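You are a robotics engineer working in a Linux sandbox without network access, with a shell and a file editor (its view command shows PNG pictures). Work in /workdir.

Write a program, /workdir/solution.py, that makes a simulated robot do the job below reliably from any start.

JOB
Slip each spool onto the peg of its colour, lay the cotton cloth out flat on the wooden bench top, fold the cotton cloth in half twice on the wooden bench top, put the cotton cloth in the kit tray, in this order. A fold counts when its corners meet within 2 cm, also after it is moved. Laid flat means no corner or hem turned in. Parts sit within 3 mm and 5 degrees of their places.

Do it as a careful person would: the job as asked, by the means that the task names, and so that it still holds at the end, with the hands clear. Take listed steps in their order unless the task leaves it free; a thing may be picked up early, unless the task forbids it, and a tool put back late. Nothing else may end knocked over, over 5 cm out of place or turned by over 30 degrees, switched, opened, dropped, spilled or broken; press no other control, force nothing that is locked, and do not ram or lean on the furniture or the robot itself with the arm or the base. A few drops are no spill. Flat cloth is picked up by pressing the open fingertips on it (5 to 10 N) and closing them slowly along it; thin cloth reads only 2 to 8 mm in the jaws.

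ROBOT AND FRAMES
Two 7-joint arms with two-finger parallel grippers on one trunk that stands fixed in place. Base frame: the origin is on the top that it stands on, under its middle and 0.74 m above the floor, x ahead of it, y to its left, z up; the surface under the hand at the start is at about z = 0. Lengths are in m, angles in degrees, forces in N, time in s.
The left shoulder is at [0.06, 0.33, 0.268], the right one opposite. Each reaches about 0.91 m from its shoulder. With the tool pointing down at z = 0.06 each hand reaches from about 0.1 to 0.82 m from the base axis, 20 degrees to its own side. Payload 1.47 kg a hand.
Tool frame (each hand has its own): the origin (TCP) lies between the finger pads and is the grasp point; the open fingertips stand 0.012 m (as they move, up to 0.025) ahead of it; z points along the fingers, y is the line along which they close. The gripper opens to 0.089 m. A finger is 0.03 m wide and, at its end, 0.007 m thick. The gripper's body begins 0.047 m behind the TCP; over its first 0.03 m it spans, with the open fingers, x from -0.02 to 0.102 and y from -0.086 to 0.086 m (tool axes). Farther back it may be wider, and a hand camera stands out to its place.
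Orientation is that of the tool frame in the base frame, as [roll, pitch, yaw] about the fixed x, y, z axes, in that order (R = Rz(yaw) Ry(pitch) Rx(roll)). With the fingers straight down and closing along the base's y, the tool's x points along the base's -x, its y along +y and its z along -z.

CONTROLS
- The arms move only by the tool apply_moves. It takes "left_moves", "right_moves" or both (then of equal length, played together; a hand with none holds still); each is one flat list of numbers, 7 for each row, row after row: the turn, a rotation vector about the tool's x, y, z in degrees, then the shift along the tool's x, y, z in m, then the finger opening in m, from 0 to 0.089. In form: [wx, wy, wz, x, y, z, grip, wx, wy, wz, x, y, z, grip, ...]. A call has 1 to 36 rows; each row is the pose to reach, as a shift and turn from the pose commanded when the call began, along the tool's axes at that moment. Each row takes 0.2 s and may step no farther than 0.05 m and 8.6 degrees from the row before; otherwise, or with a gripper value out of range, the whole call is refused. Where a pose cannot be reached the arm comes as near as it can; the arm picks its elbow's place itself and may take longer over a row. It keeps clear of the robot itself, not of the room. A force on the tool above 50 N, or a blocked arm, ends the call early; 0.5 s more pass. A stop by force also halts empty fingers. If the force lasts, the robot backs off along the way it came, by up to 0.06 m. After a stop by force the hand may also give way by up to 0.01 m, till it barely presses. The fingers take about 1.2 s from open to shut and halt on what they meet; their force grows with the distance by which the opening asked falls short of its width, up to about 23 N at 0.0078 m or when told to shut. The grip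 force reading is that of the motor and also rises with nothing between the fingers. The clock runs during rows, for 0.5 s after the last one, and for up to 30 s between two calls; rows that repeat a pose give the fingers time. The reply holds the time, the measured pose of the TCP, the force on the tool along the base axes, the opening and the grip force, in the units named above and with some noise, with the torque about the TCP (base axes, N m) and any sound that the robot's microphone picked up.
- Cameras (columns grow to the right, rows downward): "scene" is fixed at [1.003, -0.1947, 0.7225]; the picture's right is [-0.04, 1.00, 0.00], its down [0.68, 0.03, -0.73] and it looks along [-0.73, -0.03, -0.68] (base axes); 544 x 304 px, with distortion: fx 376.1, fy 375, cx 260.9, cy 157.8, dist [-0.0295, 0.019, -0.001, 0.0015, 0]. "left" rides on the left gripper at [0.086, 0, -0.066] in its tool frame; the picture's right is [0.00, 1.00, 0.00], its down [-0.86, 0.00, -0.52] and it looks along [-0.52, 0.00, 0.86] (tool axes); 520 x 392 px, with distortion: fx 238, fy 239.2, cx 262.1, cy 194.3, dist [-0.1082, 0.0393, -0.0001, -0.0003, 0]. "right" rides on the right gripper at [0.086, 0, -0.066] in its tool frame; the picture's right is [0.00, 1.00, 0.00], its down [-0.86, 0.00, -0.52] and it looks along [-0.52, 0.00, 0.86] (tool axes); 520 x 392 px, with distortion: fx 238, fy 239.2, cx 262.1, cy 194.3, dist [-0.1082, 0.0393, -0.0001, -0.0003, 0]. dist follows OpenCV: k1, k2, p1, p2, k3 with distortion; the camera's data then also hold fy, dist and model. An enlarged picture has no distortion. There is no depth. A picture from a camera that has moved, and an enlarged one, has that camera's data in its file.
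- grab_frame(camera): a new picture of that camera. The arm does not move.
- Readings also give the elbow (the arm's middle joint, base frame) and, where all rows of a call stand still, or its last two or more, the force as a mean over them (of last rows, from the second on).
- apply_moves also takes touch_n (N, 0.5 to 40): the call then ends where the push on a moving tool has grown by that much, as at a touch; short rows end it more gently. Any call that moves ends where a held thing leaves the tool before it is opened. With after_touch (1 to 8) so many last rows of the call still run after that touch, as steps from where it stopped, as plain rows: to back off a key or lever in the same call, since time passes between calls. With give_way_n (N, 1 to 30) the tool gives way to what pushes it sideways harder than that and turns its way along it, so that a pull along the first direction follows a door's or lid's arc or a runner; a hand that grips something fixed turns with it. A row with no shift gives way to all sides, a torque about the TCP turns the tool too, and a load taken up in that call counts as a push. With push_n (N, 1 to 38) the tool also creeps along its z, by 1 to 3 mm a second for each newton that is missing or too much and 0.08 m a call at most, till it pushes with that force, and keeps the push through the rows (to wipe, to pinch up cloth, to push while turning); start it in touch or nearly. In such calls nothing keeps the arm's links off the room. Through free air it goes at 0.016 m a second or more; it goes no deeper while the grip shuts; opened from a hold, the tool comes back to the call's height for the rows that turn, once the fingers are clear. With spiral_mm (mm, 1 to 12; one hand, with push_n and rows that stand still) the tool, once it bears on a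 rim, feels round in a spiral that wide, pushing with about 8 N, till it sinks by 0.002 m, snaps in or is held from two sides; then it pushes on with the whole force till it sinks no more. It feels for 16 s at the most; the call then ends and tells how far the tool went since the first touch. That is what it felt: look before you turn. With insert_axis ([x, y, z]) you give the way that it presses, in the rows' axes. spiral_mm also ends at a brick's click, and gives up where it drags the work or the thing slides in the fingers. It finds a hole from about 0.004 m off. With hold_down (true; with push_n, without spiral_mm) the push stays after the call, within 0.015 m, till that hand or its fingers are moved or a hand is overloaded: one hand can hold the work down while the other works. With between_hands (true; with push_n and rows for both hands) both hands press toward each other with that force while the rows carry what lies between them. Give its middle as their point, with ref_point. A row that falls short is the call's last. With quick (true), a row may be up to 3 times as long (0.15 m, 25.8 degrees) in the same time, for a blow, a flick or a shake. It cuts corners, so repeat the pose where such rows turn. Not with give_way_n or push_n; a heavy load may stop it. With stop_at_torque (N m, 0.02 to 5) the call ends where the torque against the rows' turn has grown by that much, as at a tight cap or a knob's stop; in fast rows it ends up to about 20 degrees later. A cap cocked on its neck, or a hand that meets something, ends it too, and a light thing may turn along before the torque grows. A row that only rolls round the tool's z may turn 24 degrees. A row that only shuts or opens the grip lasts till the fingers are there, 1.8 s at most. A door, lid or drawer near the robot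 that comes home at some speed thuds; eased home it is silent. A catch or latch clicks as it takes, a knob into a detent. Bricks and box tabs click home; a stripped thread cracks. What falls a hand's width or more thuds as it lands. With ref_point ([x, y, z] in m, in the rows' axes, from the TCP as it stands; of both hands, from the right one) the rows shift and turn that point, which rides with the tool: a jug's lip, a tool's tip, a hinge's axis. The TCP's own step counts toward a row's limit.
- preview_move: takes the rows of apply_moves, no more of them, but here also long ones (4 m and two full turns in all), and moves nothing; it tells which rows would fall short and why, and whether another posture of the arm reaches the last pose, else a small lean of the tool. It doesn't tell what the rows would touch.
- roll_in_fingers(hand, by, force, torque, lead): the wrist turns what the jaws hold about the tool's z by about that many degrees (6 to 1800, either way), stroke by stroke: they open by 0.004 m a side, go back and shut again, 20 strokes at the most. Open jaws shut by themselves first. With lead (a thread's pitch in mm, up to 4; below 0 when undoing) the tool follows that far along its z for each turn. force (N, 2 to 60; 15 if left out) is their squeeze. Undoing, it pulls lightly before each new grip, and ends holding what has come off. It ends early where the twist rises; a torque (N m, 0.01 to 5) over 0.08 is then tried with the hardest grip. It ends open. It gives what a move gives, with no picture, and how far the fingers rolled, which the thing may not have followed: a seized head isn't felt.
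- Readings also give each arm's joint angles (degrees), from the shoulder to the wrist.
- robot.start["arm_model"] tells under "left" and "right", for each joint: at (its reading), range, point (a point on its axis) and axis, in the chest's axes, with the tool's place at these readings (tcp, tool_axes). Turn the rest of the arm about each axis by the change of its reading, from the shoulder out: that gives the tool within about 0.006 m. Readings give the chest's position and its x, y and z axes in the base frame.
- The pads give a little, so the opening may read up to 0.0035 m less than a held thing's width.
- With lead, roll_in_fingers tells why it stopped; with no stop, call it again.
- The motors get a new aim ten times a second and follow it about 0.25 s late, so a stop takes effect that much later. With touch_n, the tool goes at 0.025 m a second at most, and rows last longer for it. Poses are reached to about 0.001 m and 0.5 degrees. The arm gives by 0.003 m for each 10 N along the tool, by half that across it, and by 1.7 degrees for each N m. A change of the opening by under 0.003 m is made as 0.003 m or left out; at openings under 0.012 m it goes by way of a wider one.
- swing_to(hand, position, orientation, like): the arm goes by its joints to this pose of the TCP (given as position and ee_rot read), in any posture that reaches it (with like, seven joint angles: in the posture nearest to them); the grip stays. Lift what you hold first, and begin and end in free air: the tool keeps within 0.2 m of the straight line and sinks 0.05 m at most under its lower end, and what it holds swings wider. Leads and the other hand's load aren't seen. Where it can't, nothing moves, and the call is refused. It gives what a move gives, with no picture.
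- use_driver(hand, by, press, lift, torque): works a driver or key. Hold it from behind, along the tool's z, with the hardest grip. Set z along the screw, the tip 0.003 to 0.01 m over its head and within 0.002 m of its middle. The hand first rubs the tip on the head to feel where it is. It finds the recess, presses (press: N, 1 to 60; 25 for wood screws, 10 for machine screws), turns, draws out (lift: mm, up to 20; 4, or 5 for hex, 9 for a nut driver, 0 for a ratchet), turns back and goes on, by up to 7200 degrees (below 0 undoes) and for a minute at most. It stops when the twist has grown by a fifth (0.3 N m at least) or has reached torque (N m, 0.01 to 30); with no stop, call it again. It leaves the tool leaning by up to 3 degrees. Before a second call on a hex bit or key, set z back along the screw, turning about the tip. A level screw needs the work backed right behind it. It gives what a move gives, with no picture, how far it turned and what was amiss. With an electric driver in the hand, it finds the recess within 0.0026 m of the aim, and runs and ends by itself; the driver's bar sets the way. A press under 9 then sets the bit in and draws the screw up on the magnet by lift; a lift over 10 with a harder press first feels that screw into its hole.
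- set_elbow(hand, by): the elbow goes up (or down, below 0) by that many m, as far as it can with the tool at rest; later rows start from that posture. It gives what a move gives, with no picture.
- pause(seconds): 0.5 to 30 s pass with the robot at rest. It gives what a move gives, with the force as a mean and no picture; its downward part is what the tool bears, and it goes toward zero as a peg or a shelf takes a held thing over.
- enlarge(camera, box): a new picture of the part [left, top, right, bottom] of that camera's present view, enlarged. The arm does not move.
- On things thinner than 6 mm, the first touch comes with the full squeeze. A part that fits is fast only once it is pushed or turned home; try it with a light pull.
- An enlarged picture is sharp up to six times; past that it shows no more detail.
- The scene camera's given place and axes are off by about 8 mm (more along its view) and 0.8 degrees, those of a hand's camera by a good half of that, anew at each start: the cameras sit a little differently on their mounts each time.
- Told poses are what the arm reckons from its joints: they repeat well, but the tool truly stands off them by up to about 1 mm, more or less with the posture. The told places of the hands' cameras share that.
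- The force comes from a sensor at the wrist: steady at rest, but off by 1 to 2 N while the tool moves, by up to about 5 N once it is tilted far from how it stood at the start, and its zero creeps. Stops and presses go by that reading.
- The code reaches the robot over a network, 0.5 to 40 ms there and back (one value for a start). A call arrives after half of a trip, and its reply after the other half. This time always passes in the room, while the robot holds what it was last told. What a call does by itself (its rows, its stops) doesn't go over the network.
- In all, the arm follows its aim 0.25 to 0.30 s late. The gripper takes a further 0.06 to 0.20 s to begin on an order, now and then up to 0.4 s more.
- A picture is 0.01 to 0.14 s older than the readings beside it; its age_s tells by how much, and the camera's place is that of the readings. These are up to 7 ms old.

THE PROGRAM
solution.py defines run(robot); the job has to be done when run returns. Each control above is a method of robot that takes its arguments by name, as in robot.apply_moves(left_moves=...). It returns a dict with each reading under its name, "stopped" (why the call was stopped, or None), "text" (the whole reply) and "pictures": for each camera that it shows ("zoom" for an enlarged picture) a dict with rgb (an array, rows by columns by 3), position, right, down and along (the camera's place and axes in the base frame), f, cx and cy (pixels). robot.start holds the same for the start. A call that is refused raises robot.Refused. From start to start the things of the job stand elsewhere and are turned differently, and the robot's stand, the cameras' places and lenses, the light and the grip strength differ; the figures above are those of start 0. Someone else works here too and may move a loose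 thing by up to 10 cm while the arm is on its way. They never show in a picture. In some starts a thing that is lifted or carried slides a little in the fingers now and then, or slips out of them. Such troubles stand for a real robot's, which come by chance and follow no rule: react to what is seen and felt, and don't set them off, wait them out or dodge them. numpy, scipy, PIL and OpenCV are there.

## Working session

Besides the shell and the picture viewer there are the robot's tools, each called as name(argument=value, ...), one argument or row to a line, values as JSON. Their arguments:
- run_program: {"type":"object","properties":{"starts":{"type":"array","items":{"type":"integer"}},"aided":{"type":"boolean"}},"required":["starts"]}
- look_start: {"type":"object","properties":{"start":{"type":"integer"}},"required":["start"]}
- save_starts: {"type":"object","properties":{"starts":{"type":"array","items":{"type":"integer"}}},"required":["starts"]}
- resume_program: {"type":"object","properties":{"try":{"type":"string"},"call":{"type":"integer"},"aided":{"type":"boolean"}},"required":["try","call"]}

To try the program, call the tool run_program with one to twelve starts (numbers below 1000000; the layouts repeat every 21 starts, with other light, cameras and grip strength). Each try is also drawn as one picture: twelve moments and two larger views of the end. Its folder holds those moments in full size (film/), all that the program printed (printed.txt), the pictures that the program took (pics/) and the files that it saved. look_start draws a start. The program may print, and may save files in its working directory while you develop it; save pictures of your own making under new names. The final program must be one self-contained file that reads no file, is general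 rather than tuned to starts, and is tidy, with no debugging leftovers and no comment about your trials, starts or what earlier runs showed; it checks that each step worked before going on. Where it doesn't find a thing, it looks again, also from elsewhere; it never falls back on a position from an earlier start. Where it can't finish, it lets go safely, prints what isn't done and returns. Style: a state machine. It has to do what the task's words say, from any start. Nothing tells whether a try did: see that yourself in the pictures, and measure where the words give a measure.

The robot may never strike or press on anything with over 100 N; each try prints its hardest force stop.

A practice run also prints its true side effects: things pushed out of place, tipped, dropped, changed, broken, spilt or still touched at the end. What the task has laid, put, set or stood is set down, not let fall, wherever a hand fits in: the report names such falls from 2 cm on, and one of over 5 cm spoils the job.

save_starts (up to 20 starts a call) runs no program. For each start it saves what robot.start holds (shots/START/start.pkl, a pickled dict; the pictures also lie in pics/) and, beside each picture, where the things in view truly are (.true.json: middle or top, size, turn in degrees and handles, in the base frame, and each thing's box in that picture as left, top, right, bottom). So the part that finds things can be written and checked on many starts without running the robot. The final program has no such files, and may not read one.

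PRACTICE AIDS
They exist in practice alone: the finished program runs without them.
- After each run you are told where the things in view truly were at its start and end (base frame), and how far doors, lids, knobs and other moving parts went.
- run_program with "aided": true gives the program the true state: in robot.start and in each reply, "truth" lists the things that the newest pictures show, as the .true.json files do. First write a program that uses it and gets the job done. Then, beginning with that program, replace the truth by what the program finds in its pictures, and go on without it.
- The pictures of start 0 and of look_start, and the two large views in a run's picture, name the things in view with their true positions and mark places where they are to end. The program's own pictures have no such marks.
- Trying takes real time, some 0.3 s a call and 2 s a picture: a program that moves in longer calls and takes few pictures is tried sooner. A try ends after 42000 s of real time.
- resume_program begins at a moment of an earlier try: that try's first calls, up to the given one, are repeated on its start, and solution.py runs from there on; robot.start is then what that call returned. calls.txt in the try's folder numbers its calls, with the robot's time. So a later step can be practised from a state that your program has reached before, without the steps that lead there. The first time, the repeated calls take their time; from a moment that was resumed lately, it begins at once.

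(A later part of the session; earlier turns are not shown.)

```bash
cd /workdir; cat src/h_folds.py src/i_job.py; cat dev/hooks.py dev/resume.py
```

```text
def square_to(lead, heading):
    """Of the two headings square to `lead`, the one nearer to `heading`."""
    return heading + wrap(2 * (lead + 90 - heading)) / 2


class Folding:
    """Folds the cloth by pinching it up along its middle line and drawing the hanging halves onto the bench, crease first.

    For the second fold the hands stand back to back: the left one near the first crease, the right one near the open hems.
    A profile lists the distance still to go, the height and the share of the final lean.
    """
    FIRST = [(0.235, 0.195, 0), (0.145, 0.168, 0), (0.085, 0.125, 0.3), (0.015, 0.048, 1), (0, 0.028, 1)]
    SECOND = [(0.285, 0.195, 0), (0.15, 0.156, 0), (0.1, 0.132, 0.15), (0.045, 0.085, 0.6), (0.015, 0.051, 1), (0, 0.031, 1)]
    FROM_HEMS = dict(left=0.137, right=0.024)
    SPLAY = dict(left=11, right=3)
    BACK_TO_BACK = dict(left=180, right=0)
    ALL_LAYERS = (0.0028, 0.009)

    def __init__(self, rig, place, fingers):
        self.rig, self.place, self.fingers = rig, place, fingers
        self.lead = self.across = self.crest = self.closed_corner = None

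    @staticmethod
    def lay_path(middle, heading, span, yaws, end, lead, profile, lean, splay=None):
        """One stage that lifts the cloth and turns it square to `lead`, and one that lays it down."""
        t, turned = towards(lead), square_to(lead, heading)
        start, top = end - profile[0][0] * t, profile[0][1] + 0.015
        carry = [abreast(middle + (start - middle) * share ** 2, heading + (turned - heading) * share, span, top, yaws,
                         splay=splay, grip=0.0, step=0.028, ease=not splay) for share in np.linspace(0, 1, 2 + int(abs(turned - heading) / 15))]
        lay = [abreast(end - s * t, turned, span, z, yaws, -lean * share * t, splay, step=0.022, ease=not splay and not share, rows=1 if k else 5)
               for k, (s, z, share) in enumerate(profile)]
        return in_turn(*carry), in_turn(*lay)

    def first(self, cloth, corners):
        """Folds the flat cloth across its stripes."""
        rig, fingers = self.rig, self.fingers
        run = cloth.stripes(cloth.centre, 0.12)[0]
        middles = (corners + np.roll(corners, 1, axis=0)) / 2
        right, left = sorted(max((middles[::2], middles[1::2]), key=lambda ends: abs((ends[0] - ends[1]) @ perp(run))), key=lambda end: end[1])
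        across, middle, span = unit(left - right), (left + right) / 2, dist(left, right) - 0.032
        heading = bearing(across)
        stances = fingers.stances({h: fingers.grips(h, middle + SIDE[h] * across * span / 2, heading + 90, 0.045) for h in HANDS})
        for centre, lead, lean, ways in ((*station, lean, ways) for station in self.first_stations(heading) for lean in (20, 10) for ways in stances):
            t, yaws = towards(lead), {h: ways[h]['yaw'] - heading for h in HANDS}
            carry, lay = self.lay_path(middle, heading, span - 0.003, yaws, centre + t * SIZE / 4, lead, self.FIRST, lean)
            off = both(dict(grip=0.02), dict(by=[*(0.035 * t), 0.008], rows=3), dict(z=0.12, lean=(0, 0), ease=True))
            if rig.reach(fingers.hover(ways), fingers.descent(ways), carry, lay, off):
                break
        else:
            raise Trouble('no way to make the first fold')
        self.crest = stripe_crest(cloth.view, middle, across)
        fingers.pinch(ways, {h: -0.004 * SIDE[h] * across for h in HANDS})
        rig.go(carry)
        fingers.check_hold()
        rig.go(lay)
        rig.move(off)
        self.place.cloth_at, self.lead, self.across = centre, t, towards(square_to(lead, heading))

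    def first_stations(self, heading):
        """Places and headings for the halved cloth from which the second fold can be made, even if it lies a little off."""
        def cost(centres, lead):
            t, across = towards(lead), towards(square_to(lead, heading))
            strain = sum(self.place.strain(h, centres + s * t + SIDE[h] * 0.16 * across, 0.27) for h in HANDS for s in (-0.147, 0.089))
            return strain + sum(self.place.strain(h, centres, 0.46, 0.6) for h in HANDS) + 0.002 * abs(lead - 68)

        def workable(centre, lead):
            ways = self.astride(centre - towards(lead) * (SIZE / 4 + 0.01), lead - 4)
            state = self.rig.stance(self.hover(ways))
            return state and any(self.rig.can(*stages, state=state) for _, stages in self.second_plans(ways, state))

        stations = self.place.stations(-0.165, 0.1, 0.185, range(44, 117, 8), cost)
        return (station for station in stations if workable(*station))

    def astride(self, hem, heading):
        """Waypoints for the open fingers on the line that runs from this point of the open hems to the crease."""
        return {h: dict(tip=[*(hem + self.FROM_HEMS[h] * towards(heading)), 0.006], yaw=heading + self.BACK_TO_BACK[h],
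                        lean=-SIDE[h] * self.SPLAY[h] * towards(heading), grip=OPEN) for h in HANDS}

    @staticmethod
    def hover(ways):
        return {h: dict(way, tip=[*(way['tip'][:2] - 0.015 * towards(way['yaw'])), 0.075], lean=way['lean'] + 2 * towards(way['yaw']))
                for h, way in ways.items()}

    def second_stages(self, ways, centre, lead, lean):
        """The stages of the second fold: down, lift, lay, off."""
        left, right = (np.array(ways[h]['tip'][:2]) - 0.0245 * np.radians(ways[h]['lean']) for h in HANDS)
        heading = bearing(left - right)
        across = towards(square_to(lead, heading))
        carry, lay = self.lay_path((left + right) / 2, heading, dist(left, right) - 0.001, self.BACK_TO_BACK,
                                   centre + 0.08 * towards(lead) - 0.009 * across, lead, self.SECOND, lean, self.SPLAY)
        off = {h: [dict(grip=0.028), dict(by=-0.04 * tool_axes(0, *lay[h][-1]['lean'])[:, 2], rows=3),
                   dict(by=[*(0.02 * SIDE[h] * across), 0], z=0.12, lean=-SIDE[h] * self.SPLAY[h] * across)] for h in HANDS}
        return Fingers.descent(ways), carry, lay, off

    def second_plans(self, ways, state):
        """Places, headings and leans with which to lay the packet, each with its stages."""
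        def cost(centres, lead):
            start, end = centres - 0.205 * towards(lead), centres + 0.08 * towards(lead)
            strain = sum(self.place.strain(h, start, 0.42, 0.7) + self.place.strain(h, end, 0.36, 0.68) for h in HANDS)
            return strain + 0.002 * min(abs(lead - 177), abs(lead + 10) + 20) + 0.05 * np.linalg.norm(centres - self.place.tray.bay, axis=1)

        if self.rig.can(Fingers.descent(ways), both(dict(z=0.21)), state=state):
            stations = self.place.stations(-0.2, 0.1, 0.1, [*range(161, 202, 8), -20, -10], cost)
            for lean, (centre, lead) in itertools.product((10, 0), stations[:14]):
                yield (centre, lead, lean), self.second_stages(ways, centre, lead, lean)

    def second(self, corners):
        """Folds the halved cloth along its middle stripe."""
        rig = self.rig
        middles = sorted((corners + np.roll(corners, 1, axis=0)) / 2, key=lambda middle: middle @ self.lead)
        axis = unit(middles[-1] - middles[0])
        across = perp(axis) * np.sign(perp(axis) @ self.across)
        ways = self.astride(middles[0], bearing(axis))
        state = rig.stance(self.hover(ways))
        plan = state and next((plan for plan, stages in self.second_plans(ways, state) if rig.reach(self.hover(ways), *stages)), None)
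        if not plan:
            raise Trouble('no way to make the second fold')
        for hand, way in ways.items():
            spot = way['tip'][:2] + 0.01 * towards(way['yaw'])
            crest = stripe_crest(self.place.eyes.close(hand, spot, 0.05), spot, across)
            way['tip'] = np.add(way['tip'], [*(across * wrap((crest - self.crest) * 360 / STRIPE_PITCH) * STRIPE_PITCH / 360), 0])
        _, carry, lay, off = self.second_stages(ways, *plan)
        self.gather(ways)
        rig.go(carry)
        self.fingers.check_hold()
        rig.go(lay)
        self.place.cloth_at, self.lead = plan[0], towards(plan[1])
        self.closed_corner = unit(self.lead + unit(rig.position('left') - rig.position('right'))[:2])
        rig.move(off)

    def gather(self, ways):
        """Pinches both layers up: a wide stroke starts a wrinkle in the lower one, a narrow one raises it."""
        rig = self.rig

        def at(z, grip):
            return {h: at_height(way, z, grip=grip) for h, way in ways.items()}

        rig.go(in_turn(at(0.024, OPEN), at(0.012, OPEN), at(0.006, OPEN)))
        rig.move(both(dict(rows=6), dict(grip=0.067)), push_n=7)
        rig.move(in_turn(at(0.022, 0.085), at(0.026, 0.04), at(0.026, 0.04), at(0.014, 0.04), at(0.006, 0.04)))
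        rig.move(both(dict(rows=6), dict(grip=0.018)), push_n=7)
        rig.move({h: [dict(z=0.0045 - fingertips(np.r_[rig.pose(h)[:6], 0.0])[2], rows=2), dict(grip=0.0)] for h in HANDS})
        rig.move(both(dict(by=[0, 0, 0.012], grip=0.0, rows=2)))
        if not all(self.ALL_LAYERS[0] <= rig.width(h) <= self.ALL_LAYERS[1] for h in HANDS):
            rig.move(in_turn(at(0.008, 0.0), at(0.006, 0.02)))
            rig.move(both(dict(rows=3), dict(grip=0.07, rows=8)), push_n=7)
            raise Trouble('the fingers did not get both layers')


class Stowing:
    """Takes the folded cloth by its standing crease, near the closed corner, and draws it into the tray."""
    TRAIL, REACH = 0.16, 0.095

    def __init__(self, rig, place, fingers):
        self.rig, self.place, self.fingers = rig, place, fingers

    def trail(self, points, heading):
        """The hand's places along this path with the heading of the cloth that trails it, and the sharpest angle of pull."""
        track, sharpest = [], 0.0
            count = 1 + int(dist(a, b) / 0.03)
            sharpest = max(sharpest, abs(wrap(bearing(b - a) - heading)))
            for k in range(1, count + 1):
                heading += np.degrees(np.sin(np.radians(bearing(b - a) - heading)) * dist(a, b) / count / self.TRAIL)
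                track.append([*(a + (b - a) * k / count), heading])
        return np.array(track), sharpest

    def tracks(self, start, heading):
        """Tracks that leave the cloth in the middle of the large compartment, the best first, each with the height to draw it at."""
        tray, found = self.place.tray, []
        for approach, leg in itertools.product(range(-180, 180, 15), (0.12, 0.2)):
            final = approach
            for _ in range(4):
                goal = tray.bay + self.REACH * towards(final)
                track, sharpest = self.trail([start, goal - leg * towards(approach), goal], heading)
                final = track[-1, 2]
            middles = track[:, :2] - self.REACH * towards(track[:, 2]).T
            pegs = np.linalg.norm(middles[:, None] - list(tray.pegs.values()), axis=2).min()
            askew = abs((final - bearing(tray.along)) % 90 - 45)
            overhang = max(middles[:, 0].max() + 0.1 - self.place.front, 0)
            strain = self.place.strain('left', track[:, :2], 0.22, np.inf).max()
            if sharpest < 100:
                cost = (askew / 20) ** 2 + (sharpest / 60) ** 2 + 0.05 * len(track) + 15 * max(0.13 - pegs, 0) + 20 * (overhang + strain)
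                found.append((cost, track, 0.1 if pegs < 0.1 else 0.072))
        return [option[1:] for option in sorted(found, key=lambda option: option[0])]

    def stow(self, cloth, corners, closed_corner):
        """Returns the direction in which the closed corner then points."""
        rig = self.rig
        k = int(np.argmax(corners @ closed_corner))
        run = cloth.stripes(cloth.centre, 0.06)[0]
        crease, other = sorted((unit(corners[(k + step) % 4] - corners[k]) for step in (1, -1)), key=lambda edge: -abs(edge @ run))
        out = -perp(crease) * np.sign(perp(crease) @ other)
        heading, start = bearing(out - crease), corners[k] + 0.04 * crease - 0.008 * out
        slant = 0.45 * wrap(bearing(out) - heading)
        for (track, z), hand, flip in itertools.product(self.tracks(start, heading)[:14], HANDS, (0, 180)):
            grip = dict(p=[*start, 0.031], yaw=bearing(crease) + flip, lean=-10 * out + 3 * crease, grip=0.04)
            back = -tool_axes(grip['yaw'], *grip['lean'])[:, 2]
            descent = {hand: [dict(grip, by=0.03 * back), dict(grip, step=0.015)]}
            path = [dict(z=0.072, grip=0.0, step=0.02)]
            path += [dict(p=[x, y, z], yaw=grip['yaw'] + now - heading, lean=-22 * towards(now + slant), ease=True) for x, y, now in track]
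            path[-2]['p'][2] = 0.065
            path[-1] = dict(path[-1], tip=[*(track[-1, :2] - 0.01 * towards(track[-1, 2])), 0.012], step=0.015)
            del path[-1]['p']
            off = {hand: [dict(grip=0.03, rows=2), dict(by=[0, 0, 0.03], rows=2), dict(z=0.14, lean=(0, 0), ease=True)]}
            if self.place.alone(hand, dict(grip, by=0.08 * back), descent, {hand: path}, off):
                break
        else:
            raise Trouble('no way to draw the cloth into the tray')
        rig.go(descent)
        rig.move({hand: [dict(rows=1), dict(grip=0.0, z=0.029, rows=4), dict(rows=2)]})
        rig.move({hand: dict(by=[0, 0, 0.015], grip=0.0, rows=2)})
        if rig.width(hand) < 0.003:
            raise Trouble('the fingers did not get hold of the crease')
        rig.go({hand: path})
        rig.move(off)
        self.place.cloth_at = self.place.tray.bay
        return towards(track[-1, 2])


# ---------------------------------------------------------------- the state machine

class Job:
    """Each state is a method that does one step and returns the name of the next state."""
    LIMITS = dict(survey=3, mount_spools=8, inspect=40, spread=9, smooth=9, fold_once=4, fold_twice=7, stow=4, finish=2)

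    def __init__(self, robot):
        self.rig = Rig(robot)
        self.place = Workplace(self.rig)
        self.fingers = Fingers(self.rig, self.place)
        self.spreading, self.folding, self.stowing = (part(self.rig, self.place, self.fingers) for part in (Spreading, Folding, Stowing))
        self.visits = collections.Counter()
        self.cloth = self.corners = None
        self.folds, self.smooths_left, self.failures = 0, 0, 0
        self.done = dict.fromkeys(('spools on their pegs', 'cloth folded twice', 'cloth in the tray'), False)

    def survey(self):
        self.place.survey(aside=0.03 * (self.visits['survey'] - 1))
        return 'mount_spools'

    def mount_spools(self):
        self.place.see_tray()
        tray = self.place.tray
        self.done['spools on their pegs'] = len(tray.filled) == len(tray.pegs)
        if self.done['spools on their pegs']:
            return 'inspect'
        if not tray.loose:
            raise Trouble('a spool is missing')
        spools = Spools(self.rig, self.place)
        while tray.loose:
            spools.mount(tray.loose.pop(0))
        return 'mount_spools'

    def inspect(self):
        """Looks at the cloth, checks the step before and picks the next one."""
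        lead = self.folding.lead if self.folds else self.spreading.lead
        self.cloth = self.place.see_cloth((0.25, 0.24, 0.17)[self.folds], None if lead is None else bearing(lead))
        shape = [((0.341, 0.38), (0.341, 0.38), 0.009), ((0.16, 0.195), (0.335, 0.38), 0.016), ((0.14, 0.21), (0.14, 0.21), 0.035)][self.folds]
        self.corners = self.cloth.rectangle(*shape)
        if self.corners is None or self.failures >= 3:
            if self.folds:
                self.folds, self.spreading.lead = 0, self.folding.lead
            self.done['cloth folded twice'] = False
            return 'smooth' if self.smooths_left else 'spread'
        self.smooths_left = 0
        if self.folds < 2:
            return ('fold_once', 'fold_twice')[self.folds]
        self.done['cloth folded twice'] = True
        self.done['cloth in the tray'] = self.place.tray.distance(self.cloth.outline).max() == 0
        return 'finish' if self.done['cloth in the tray'] else 'stow'

    def spread(self):
        self.failures = 0
        self.smooths_left = 2 if self.spreading.spread(self.cloth) else 0
        return 'inspect'

    def smooth(self):
        self.smooths_left -= 1
        if self.spreading.smooth(self.cloth):
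            return 'inspect'
        self.smooths_left = 0
        return 'spread'

    def fold_once(self):
        self.folding.first(self.cloth, self.corners)
        self.folds, self.failures = 1, 0
        return 'inspect'

    def fold_twice(self):
        self.folding.second(self.corners)
        self.folds, self.failures = 2, 0
        return 'inspect'

    def stow(self):
        self.folding.closed_corner = self.stowing.stow(self.cloth, self.corners, self.folding.closed_corner)
        return 'inspect'

    def finish(self):
        self.rig.reach({hand: self.place.parked(hand) for hand in HANDS})
        return None

    def recover(self, state):
        """Lets go of what is held, and returns the state to go on with."""
        self.failures += 1
        with contextlib.suppress(Trouble):
            if state in ('survey', 'mount_spools'):
                self.failures = 0
                self.rig.rise(HANDS, 0.13)
            else:
                self.fingers.let_go(self.spreading.home())
        return state if state in ('survey', 'mount_spools', 'finish') else 'inspect'

    def run(self):
        state = 'survey'
        while state and self.visits[state] < self.LIMITS[state]:
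            self.visits[state] += 1
            try:
                state = getattr(self, state)()
            except Trouble as trouble:
                print(f'{state}: {trouble}')
                state = self.recover(state)
        missing = [part for part, done in self.done.items() if not done]
        print('Not done: ' + ', '.join(missing) if missing else 'The job is done.')


def run(robot):
    Job(robot).run()


# ---- development hooks (not part of the final program)
import os, pickle, time, traceback
START = int(os.getcwd().split('start')[-1].split('_')[0])
_LOG = open('log.txt', 'w')
def log(*a): print(' '.join(map(str, a)).replace('np.float64', '').replace('np.', ''), file=_LOG, flush=True)
def print(*a, **k):
    import builtins
    builtins.print(*a, **(k or dict(file=_LOG, flush=True)))
def mm(x): return np.round(np.asarray(x, float) * 1000).astype(int).tolist()
class Dev: t = 0; n = 0; truth = None; t0 = time.time(); tag = ''; job = None; why = None; cloth = None
def tcloth(): return Dev.cloth
def tspread():
    c = np.array(Dev.cloth['own_corners']); d = sorted(dist(a, b) for i, a in enumerate(c) for b in c[:i]); return mm([d[1], d[-1]])
def show(tag=''):
    c = tcloth()
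    if c: log('TRUE', tag, 'call', Dev.n, mm(c['own_corners']), 'open', c['lies_open'], 'top', c['top_z'], 'spread', tspread())
_call = Rig.call
def _logged(self, control, **kw):
    r = _call(self, control, **kw)
    Dev.n += 1
    if r.get('truth'):
        Dev.truth = r['truth']; Dev.cloth = next((t for t in Dev.truth if 'cloth' in t['name'] and 'own_corners' in t), Dev.cloth)
    if 'left_position' in r and not r.get('pictures'):
        opt = ' '.join(f'{k}={v}' for k, v in kw.items() if k not in ('left_moves', 'right_moves', 'like', 'position', 'orientation', 'hand', 'insert_axis'))
        Dev.t = r['time_s']
        for h in HANDS:
            if h + '_moves' in kw or kw.get('hand') == h:
                log(f"  [{Dev.n}] t={r['time_s']} {h[0]}{' swing' * (control == 'swing_to')} p={self.position(h).round(4).tolist()} o={[round(x) for x in self.pose(h)[3:6]]} F={r[h+'_force']} w={self.width(h)} gf={self.squeeze(h)} j={[round(x) for x in self.joints(h)]} {opt} {'STOP '+r['stopped'][:110] if r['stopped'] else ''}")
        if 'spiral_mm' in kw: log('   TEXT', r.get('text', '')[-300:].replace('\n', ' '))
    return r
Rig.call = _logged
_view = Eyes._view
def _view2(self, hand, picture):
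    v = _view(self, hand, picture)
    if type(self.rig.robot).__name__ != 'Fake' or os.environ.get('KEEP'):
        pickle.dump(dict(pic=picture, cam=hand, truth=Dev.truth, wood=v.wood, fix=self.fix[hand], r={k: x for k, x in self.rig.now.items() if k not in ('pictures', 'truth', 'text', 'arm_model')}), open(f"k{Dev.n:03d}_{Dev.tag}_{hand}.pkl", 'wb'))
    return v
Eyes._view = _view2
_inv, _gap = Arm.inverse, Rig.gap
def _inv2(self, q, position, rot, **k):
    r = _inv(self, q, position, rot, **k)
    if r is None: Dev.why = ('IK', self.hand, np.round(position, 3).tolist(), np.round(rot[:, 2], 2).tolist(), np.round(q).tolist())
    return r
def _gap2(self, balls):
    v = _gap(self, balls)
    if v < 0:
        R = Arm.RADII; D = np.linalg.norm(balls['left'][:, None] - balls['right'], axis=2) - R[:, None] - R
        Dev.why = ('gap', round(v, 3), 'arms', round(D.min(), 3), [int(i) for i in np.unravel_index(D.argmin(), D.shape)], 'wall', [round((b[:, 0] - R).min() - Rig.REAR_LIMIT, 3) for b in balls.values()], [b[-1].round(2).tolist() for b in balls.values()])
    return v
Arm.inverse, Rig.gap = _inv2, _gap2
def _state(name):
    f = getattr(Job, name)
    def g(self):
        Dev.job = self; Dev.tag = name + (str(self.folds) if name == 'inspect' else ''); c0 = time.process_time()
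        log('STATE', name, 't', Dev.t, 'real', round(time.time() - Dev.t0))
        if name in globals().get('STOP_AT', ()) or time.time() - Dev.t0 > globals().get('MAX_REAL', 5400): return None
        try:
            r = f(self)
        except Trouble as e:
            log('TROUBLE', e, [f'{x.name}:{x.lineno}' for x in traceback.extract_tb(e.__traceback__)[1:]], Dev.why); show('trouble'); raise
        except Exception:
            log('CRASH', traceback.format_exc()); raise
        if name == 'survey':
            p = self.place; log('SURVEY', 'front', mm(p.front), 'right', mm(self.rig.right_edge), 'tray', mm(p.tray.centre), 'cloth', mm(p.cloth_at), {h: (mm(x[:3]), np.degrees(x[3:]).round(2).tolist()) for h, x in p.eyes.fix.items()})
        if name == 'mount_spools': log('SPOOLS', [(mm(t['centre']), t['tilt']) for t in Dev.truth or [] if 'spool' in t['name']], 'filled', self.place.tray.filled, 'pegs', mm(list(self.place.tray.pegs.values())))
        if name == 'inspect':
            c = self.cloth; fr = c.frame()
            log('SEEN', Dev.tag, 'area', round(c.area / SIZE ** 2, 3), 'cut', int(c.cut.sum()), fr and ('corners', mm(fr[0]), 'sides', mm(np.linalg.norm(fr[0] - np.roll(fr[0], 1, 0), axis=1)), 'gaps', mm(fr[1])), '->', r); show(Dev.tag)
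        if time.process_time() - c0 > 5: log('  cpu', round(time.process_time() - c0))
        return r
    setattr(Job, name, g)
for _n in Job.LIMITS: _state(_n)
def _trace(cls, name, say):
    f = getattr(cls, name)
    def g(self, *a, **k):
        try: r = f(self, *a, **k)
        except Trouble: log(name.upper(), 'failed', say(self, None, *a, **k)); raise
        log(name.upper(), say(self, r, *a, **k)); return r
    setattr(cls, name, g)
_w = lambda s: [(s.rig.width(h), s.rig.squeeze(h)) for h in HANDS]
_trace(Fingers, 'pinch', lambda s, r, ways, d: ({h: (mm(w['tip'][:2]), round(w['yaw']), np.round(w['lean']).tolist()) for h, w in ways.items()}, _w(s)))
_trace(Spreading, 'lay_by', lambda s, r, a, b: (r, mm(a.place), round(a.clean, 2), mm(b.place), round(b.clean, 2), r and (mm(s.place.cloth_at), round(bearing(s.lead)))))
_trace(Spreading, 'draw', lambda s, r, c, f, t: (r, mm(c.place), round(c.clean, 2), mm(t)))
_trace(Spreading, 'smooth', lambda s, r, c: r)
_trace(Folding, 'first', lambda s, r, *a: (mm(s.place.cloth_at), s.lead is not None and round(bearing(s.lead)), s.crest and round(s.crest * 1000, 1)))
_trace(Folding, 'gather', lambda s, r, ways: ({h: np.round(np.array(w['tip'][:2]) * 1000, 1).tolist() for h, w in ways.items()}, _w(s)))
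_trace(Folding, 'second', lambda s, r, *a: (mm(s.place.cloth_at), s.lead is not None and round(bearing(s.lead)), s.closed_corner is not None and round(bearing(s.closed_corner))))
_trace(Stowing, 'stow', lambda s, r, *a: (r is not None and round(bearing(r)), mm(s.place.tray.bay), round(bearing(s.place.tray.along))))
_trace(Spools, 'slip_on', lambda s, r, peg, tilt: (r, np.round(peg * 1000, 1).tolist(), tilt, round(s.height(), 4)))


def resumed(robot, pkl):
    """A Job for a resumed try, with what the earlier try had found."""
    d = pickle.load(open(pkl, 'rb')); s0 = pickle.load(open(f'/workdir/shots/{START}/start.pkl', 'rb')) if START < 40 else None
    for k in ('arm_model', 'chest position'):
        if k not in robot.start: robot.start[k] = s0[k]
    if 'left_position' not in robot.start: robot.start.update(d['r'])
    job = Dev.job = Job(robot); place = job.place
    line = [l for l in open(os.path.dirname(pkl) + '/log.txt') if l.startswith('SURVEY')][0].split()
    place.front, job.rig.right_edge = int(line[2]) / 1000, int(line[4]) / 1000
    import glob
    for h in HANDS:
        x = pickle.load(open(sorted(glob.glob(os.path.dirname(pkl) + f'/k*_{h}.pkl'))[-1], 'rb'))
        place.eyes.fix[h], place.eyes.wood[h] = x['fix'], x['wood']
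        place.eyes.wide(h)
    line = [l for l in open(os.path.dirname(pkl) + '/log.txt') if l.startswith('SPOOLS')][-1]
    pegs = np.array(eval(line.split('pegs')[1])) / 1000
    centre = np.array(eval([l for l in open(os.path.dirname(pkl) + '/log.txt') if l.startswith('SURVEY')][0].split('tray')[1].split('cloth')[0])) / 1000
    place.tray = Tray(pegs, list(COLOURS), centre - pegs.mean(0))
    job.rig.things = np.vstack([Rig.POLE, place.tray.balls()])
    return job
def snap(tag, centre, half=0.06, hands=HANDS, heights=(0, 0.06)):
    Dev.tag = tag
    for h in hands:
        c = centre[h] if isinstance(centre, dict) else centre
        Dev.job.place.eyes.close(h, np.array(c), half, heights)
    show(tag)
def scene(tag, centre, half=0.2, z=0.05):
    rig = Dev.job.rig; p = pickle.load(open(f'/workdir/shots/{START % 21}/start.pkl', 'rb'))['pictures']['scene']
    q = View(p, np.eye(3), np.ones(3)).project([[*centre, z]])[0]; w = half * 376 / 0.9
    box = [int(np.clip(q[0] - w, 0, 544 - 2 * w)), int(np.clip(q[1] - w * 0.56, 0, 304 - 1.12 * w))]; box += [int(box[0] + 2 * w), int(box[1] + 1.12 * w)]
    if type(rig.robot).__name__ == 'Fake': return
    pic = rig.call('enlarge', camera='scene', box=box)['pictures']['zoom']
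    pickle.dump(dict(pic=pic, cam='scene', truth=Dev.truth, r={}), open(f'k{Dev.n:03d}_{tag}_scene.pkl', 'wb')); show(tag)
```

```bash
cd /workdir; cat dev/tags.py; ls runs/031_start29/; grep -v "^STATE" runs/031_start29/log.txt | cut -c1-220
```

```text
import sys,glob,cv2,numpy as np,pickle,os
# tags.py RUN starts(comma|all) tag[,tag] cols scale
run,starts,tags,cols,sc=sys.argv[1],sys.argv[2],sys.argv[3].split(','),int(sys.argv[4]),float(sys.argv[5])
ds=sorted(glob.glob(f'runs/{run}_start*'),key=lambda d:int(d.split('start')[-1])) if starts=='all' else [f'runs/{run}_start{s}' for s in starts.split(',')]
ims=[]
for d in ds:
    fs=sorted(f for t in tags for f in glob.glob(f'{d}/k*_{t}*.pkl'))
    row=[]
    for f in fs:
        x=pickle.load(open(f,'rb'))['pic']['rgb'][...,::-1]; x=cv2.copyMakeBorder(x[:392,:520],0,392-min(392,x.shape[0]),0,0,0)
        x=cv2.resize(x,None,fx=sc,fy=sc,interpolation=cv2.INTER_AREA)
        cv2.putText(x,d.split('start')[-1]+' '+os.path.basename(f)[1:-4],(3,13),0,0.42,(0,0,255),1); row.append(x)
    if cols<0:
        row=row[:-cols]
        while row and len(row)<-cols: row.append(row[0]*0)
    ims+=row
cols=abs(cols)
while len(ims)%cols: ims.append(ims[0]*0)
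cv2.imwrite('dev/v.png',np.vstack([np.hstack(ims[i:i+cols]) for i in range(0,len(ims),cols)])); print(len(ims))
calls.txt
film
film.png
k001__left.pkl
k002__right.pkl
k016_start_left.pkl
k018_down_left.pkl
k020_take_left.pkl
k026_lift_right.pkl
k028_enter_right.pkl
k030_plough_left.pkl
k031_plough_right.pkl
k033_close_left.pkl
k034_close_right.pkl
k035_close_scene.pkl
k037_over1_left.pkl
k038_over1_scene.pkl
k039_over1_right.pkl
k041_over2_left.pkl
k042_over2_right.pkl
k043_over2_scene.pkl
k050_done_right.pkl
log.txt
pics
printed.txt
solution.py
  [3] t=238.4 l swing p=[0.3695, 0.1008, 0.1594] o=[90, 0, 0] F=[-0.1, 0.1, 0.0] w=0.0888 gf=0.1 j=[35, -11, 2, 141, 0, 50, -54]  
  [4] t=240.3 r swing p=[0.3696, -0.2306, 0.16] o=[90, 0, 0] F=[-0.5, 0.1, -0.2] w=0.0888 gf=0.1 j=[18, -24, 0, 152, 0, 52, 108]  
  [5] t=241.2 l p=[0.3692, 0.1017, 0.0988] o=[90, 0, 0] F=[-0.2, -0.1, 0.3] w=0.0444 gf=0.1 j=[35, -4, 2, 145, 1, 39, -54]  
  [5] t=241.2 r p=[0.3696, -0.2312, 0.0989] o=[90, 0, 0] F=[-0.1, -0.7, 0.4] w=0.0451 gf=0.0 j=[17, -15, 0, 156, 0, 39, 108]  
  [6] t=242.4 l p=[0.3686, 0.1021, 0.0321] o=[90, 0, 0] F=[-0.2, 0.1, 0.2] w=0.0444 gf=0.1 j=[34, 7, 2, 147, -1, 26, -53]  
  [6] t=242.4 r p=[0.3689, -0.2298, 0.0316] o=[90, 0, 0] F=[-0.4, -0.1, 0.1] w=0.0451 gf=0.0 j=[17, -2, 1, 158, 1, 24, 108]  
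  [7] t=249.0 l p=[0.3703, 0.101, 0.026] o=[90, 0, 0] F=[0.1, -0.4, 5.2] w=0.0022 gf=5.5 j=[34, 8, 2, 147, -1, 24, -53] push_n=7 
  [7] t=249.0 r p=[0.3708, -0.2295, 0.026] o=[90, 0, 0] F=[-1.5, 1.0, 8.7] w=0.0022 gf=9.0 j=[17, 0, 1, 159, 0, 22, 108] push_n=7 
  [8] t=250.0 l p=[0.3688, 0.1016, 0.0363] o=[90, 0, 0] F=[-0.3, 0.1, 0.0] w=0.0022 gf=5.6 j=[34, 6, 2, 147, -1, 27, -53]  
  [8] t=250.0 r p=[0.3692, -0.23, 0.036] o=[90, 0, 0] F=[-0.5, -0.2, -0.4] w=0.0022 gf=9.5 j=[17, -3, 1, 159, 0, 24, 108]  
PINCH ({'left': ([370, 101], 90, [0.0, 0.0]), 'right': ([370, -230], 90, [0.0, 0.0])}, [(0.0022, 5.6), (0.0022, 9.5)])
  [9] t=253.9 l p=[0.4655, 0.105, 0.2093] o=[110, 0, 0] F=[-0.4, 0.1, -0.1] w=0.0022 gf=5.1 j=[28, 0, 1, 120, 0, 60, -41]  
  [9] t=253.9 r p=[0.5766, -0.2042, 0.2096] o=[110, 0, 0] F=[-0.6, 0.1, -0.1] w=0.0022 gf=9.6 j=[15, 13, -1, 104, 0, 63, 84]  
  [10] t=258.8 l p=[0.2421, 0.0232, 0.0287] o=[110, 0, 0] F=[-0.1, 0.1, 0.4] w=0.0022 gf=5.1 j=[41, 4, 18, 153, -3, 24, -8]  
  [10] t=258.8 r p=[0.3554, -0.2847, 0.0289] o=[110, 0, 0] F=[-0.1, 0.0, -0.1] w=0.0022 gf=9.3 j=[12, -6, -3, 164, 0, 22, 78]  
  [11] t=260.9 l p=[0.2097, 0.0113, 0.1204] o=[110, 0, 0] F=[-0.4, -0.2, 0.4] w=0.0204 gf=0.1 j=[45, -14, 21, 150, 7, 43, -11]  
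PLAN 0 16 26
  [12] t=262.4 r p=[0.3619, -0.2904, 0.0495] o=[110, 4, 29] F=[-0.1, -0.3, -0.5] w=0.0022 gf=9.0 j=[18, -7, -25, 161, 50, 36, 19]  
  [13] t=263.3 l p=[0.2096, 0.0118, 0.1597] o=[110, 0, 0] F=[-0.4, 0.5, 0.0] w=0.0204 gf=0.0 j=[47, -19, 17, 147, 7, 51, -11]  
  [14] t=266.8 l swing p=[0.3016, -0.221, 0.1602] o=[-74, 31, -6] F=[-0.4, 0.4, -0.7] w=0.0204 gf=0.1 j=[71, 21, 4, 107, -44, 45, -150]  
  [15] t=268.0 l p=[0.3026, -0.2195, 0.1068] o=[-74, 31, -7] F=[-0.1, 0.1, -0.5] w=0.0403 gf=0.0 j=[71, 26, 2, 109, -49, 39, -144]  
TRUE start call 16 [[382, 91, 1], [507, -239, 1], [512, -247, 1], [387, 83, 1]] open 0.48 top 0.054 spread [9, 362]
  [17] t=269.7 l p=[0.3417, -0.2369, 0.048] o=[-74, 31, -6] F=[-0.3, 0.4, -0.7] w=0.0403 gf=0.0 j=[70, 37, -2, 102, -51, 34, -143]  
TRUE down call 18 [[382, 91, 1], [507, -239, 1], [512, -247, 1], [387, 83, 1]] open 0.48 top 0.054 spread [9, 362]
  [19] t=271.7 l p=[0.342, -0.2365, 0.0482] o=[-74, 31, -6] F=[1.5, 0.8, 0.2] w=0.0022 gf=27.7 j=[70, 37, -2, 102, -51, 34, -143]  
TRUE take call 20 [[383, 89, 1], [499, -248, 1], [504, -255, 1], [388, 81, 1]] open 0.48 top 0.053 spread [9, 365]
  [21] t=275.2 r p=[0.3887, -0.3596, 0.1351] o=[110, 4, 29] F=[-0.1, 0.1, -0.4] w=0.0285 gf=0.1 j=[10, -16, -32, 151, 26, 52, 33]  
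  [22] t=276.1 r p=[0.3878, -0.3594, 0.1598] o=[110, 4, 29] F=[-0.1, -0.3, -0.3] w=0.0285 gf=0.1 j=[9, -20, -30, 149, 23, 56, 36]  
  [23] t=279.2 r swing p=[0.4351, -0.3089, 0.1596] o=[-159, -40, 39] F=[0.4, -0.2, -0.1] w=0.0285 gf=0.1 j=[-14, 25, 0, 104, 25, 102, -41]  
  [24] t=280.2 r p=[0.4353, -0.308, 0.0788] o=[-159, -41, 39] F=[0.7, -0.2, -0.6] w=0.0777 gf=0.1 j=[-13, 34, 0, 105, 25, 93, -45]  
  [25] t=281.6 l p=[0.342, -0.2212, 0.0945] o=[-74, 31, -6] F=[-0.1, 0.3, -1.0] w=0.0019 gf=27.9 j=[68, 30, 0, 106, -48, 37, -147]  
CORNER [493, -244] -> [476, -269] 0.75 -180 97
TRUE lift call 26 [[384, 85, 1], [471, -259, 1], [477, -267, 1], [389, 77, 1]] open 0.44 top 0.098 spread [10, 364]
  [27] t=283.9 r p=[0.3771, -0.2246, 0.0502] o=[-159, -40, 39] F=[0.6, -0.1, 0.2] w=0.0888 gf=0.0 j=[-8, 27, 4, 123, 31, 79, -44]  
TRUE enter call 28 [[384, 85, 1], [465, -260, 1], [474, -267, 2], [389, 77, 1]] open 0.43 top 0.098 spread [11, 363]
  [29] t=287.1 l p=[0.3389, -0.2298, 0.0807] o=[-74, 31, -6] F=[-0.2, 0.2, -0.7] w=0.0019 gf=27.8 j=[69, 32, 0, 104, -50, 36, -146]  
  [29] t=287.1 r p=[0.4549, -0.2593, 0.0402] o=[-157, -38, 39] F=[0.6, -0.3, -0.1] w=0.04 gf=0.1 j=[-10, 38, 3, 105, 29, 85, -46]  
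TRUE plough call 31 [[383, 84, 1], [484, -253, 7], [492, -260, 14], [389, 76, 1]] open 0.46 top 0.085 spread [13, 361]
  [32] t=289.2 r p=[0.4547, -0.2591, 0.0403] o=[-157, -38, 39] F=[0.4, -0.1, 0.0] w=0.0019 gf=28.3 j=[-11, 38, 4, 106, 29, 84, -46]  
TRUE close call 34 [[383, 84, 1], [478, -248, 18], [489, -249, 31], [389, 76, 1]] open 0.45 top 0.085 spread [17, 351]
TRUE close call 35 [[383, 84, 1], [478, -248, 18], [489, -249, 31], [389, 76, 1]] open 0.45 top 0.085 spread [17, 351]
  [36] t=293.4 l p=[0.3028, -0.1212, 0.1228] o=[19, 0, 0] F=[3.4, 1.0, 0.8] w=0.0019 gf=27.0 j=[60, 15, 2, 116, -1, 48, -98]  
  [36] t=293.4 r p=[0.4104, -0.0922, 0.1511] o=[-159, -17, 4] F=[-3.7, -1.1, -1.1] w=0.0019 gf=27.8 j=[14, 6, 15, 122, 11, 66, 2]  
TRUE over1 call 37 [[389, 61, 1], [438, -96, 132], [441, -91, 142], [392, 52, 1]] open 0.27 top 0.147 spread [12, 214]
TRUE over1 call 38 [[389, 61, 1], [438, -96, 132], [441, -91, 142], [392, 52, 1]] open 0.27 top 0.146 spread [12, 214]
TRUE far call 39 [[389, 61, 1], [438, -96, 132], [441, -91, 142], [392, 52, 1]] open 0.27 top 0.146 spread [12, 214]
CORNER [219, 34] -> [219, 45] 0.87 5 -88
CORNER [386, 94] -> [392, 61] 0.85 -86 -171
  [40] t=297.3 l p=[0.2636, 0.0049, 0.0363] o=[108, 1, -1] F=[13.8, -1.0, 2.9] w=0.0059 gf=27.8 j=[63, 6, -5, 148, 0, 25, -14]  
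  [40] t=297.3 r p=[0.3707, 0.0462, 0.0336] o=[-164, -4, -32] F=[-14.6, 0.9, -0.7] w=0.0019 gf=28.0 j=[45, 43, 15, 90, -23, 80, 53]  
TRUE over2 call 42 [[389, 61, 1], [406, 47, 22], [409, 47, 7], [392, 52, 1]] open 0.22 top 0.039 spread [15, 30]
TRUE over2 call 43 [[389, 61, 1], [406, 47, 22], [409, 47, 7], [392, 52, 1]] open 0.22 top 0.039 spread [15, 30]
  [44] t=302.3 l p=[0.2249, -0.0046, 0.1065] o=[107, 0, 0] F=[-0.6, 0.1, -0.1] w=0.02 gf=0.1 j=[65, -7, -1, 147, 0, 40, -8]  
  [44] t=302.3 r p=[0.4085, 0.0482, 0.1625] o=[-164, -13, -5] F=[-0.5, 0.2, -0.3] w=0.0185 gf=0.0 j=[26, 23, 22, 98, -3, 72, 33]  
  [45] t=303.3 l p=[0.2248, -0.0053, 0.1602] o=[107, 0, 0] F=[-0.4, 0.1, 0.2] w=0.02 gf=0.0 j=[64, -13, 0, 143, 0, 50, -8]  
  [46] t=305.5 r swing p=[0.5206, -0.329, 0.28] o=[-180, 0, 0] F=[-0.5, -0.2, -0.2] w=0.0185 gf=0.0 j=[-3, -3, 3, 112, 0, 71, 0]  
  [47] t=307.7 l swing p=[0.4783, 0.3681, 0.2705] o=[-175, 0, 0] F=[0.0, 0.6, -0.1] w=0.02 gf=0.1 j=[-4, -11, -1, 122, 0, 69, 0]  
  [48] t=310.3 r swing p=[0.3044, -0.0312, 0.2883] o=[-160, 10, 4] F=[-0.1, -0.4, -0.3] w=0.0185 gf=0.1 j=[55, -25, -1, 134, -7, 63, 37]  
  [49] t=311.7 l p=[0.4789, 0.3668, 0.2696] o=[-175, 0, 0] F=[-0.3, 0.1, 0.3] w=0.0888 gf=0.1 j=[-4, -11, -1, 121, 0, 70, 0]  
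  [49] t=311.7 r p=[0.3042, -0.0311, 0.2892] o=[-160, 10, 4] F=[-0.5, -0.1, -0.2] w=0.0888 gf=0.0 j=[54, -25, 0, 134, -7, 63, 37]  
TRUE done call 50 [[362, 69, 1], [352, 72, 5], [325, 63, 13], [365, 60, 1]] open 0.24 top 0.048 spread [11, 42]
```

```bash
cd /workdir; python3 dev/tags.py 031 29 take,lift,plough,close,over1,over2,done 4 0.8
```

```text
16
```

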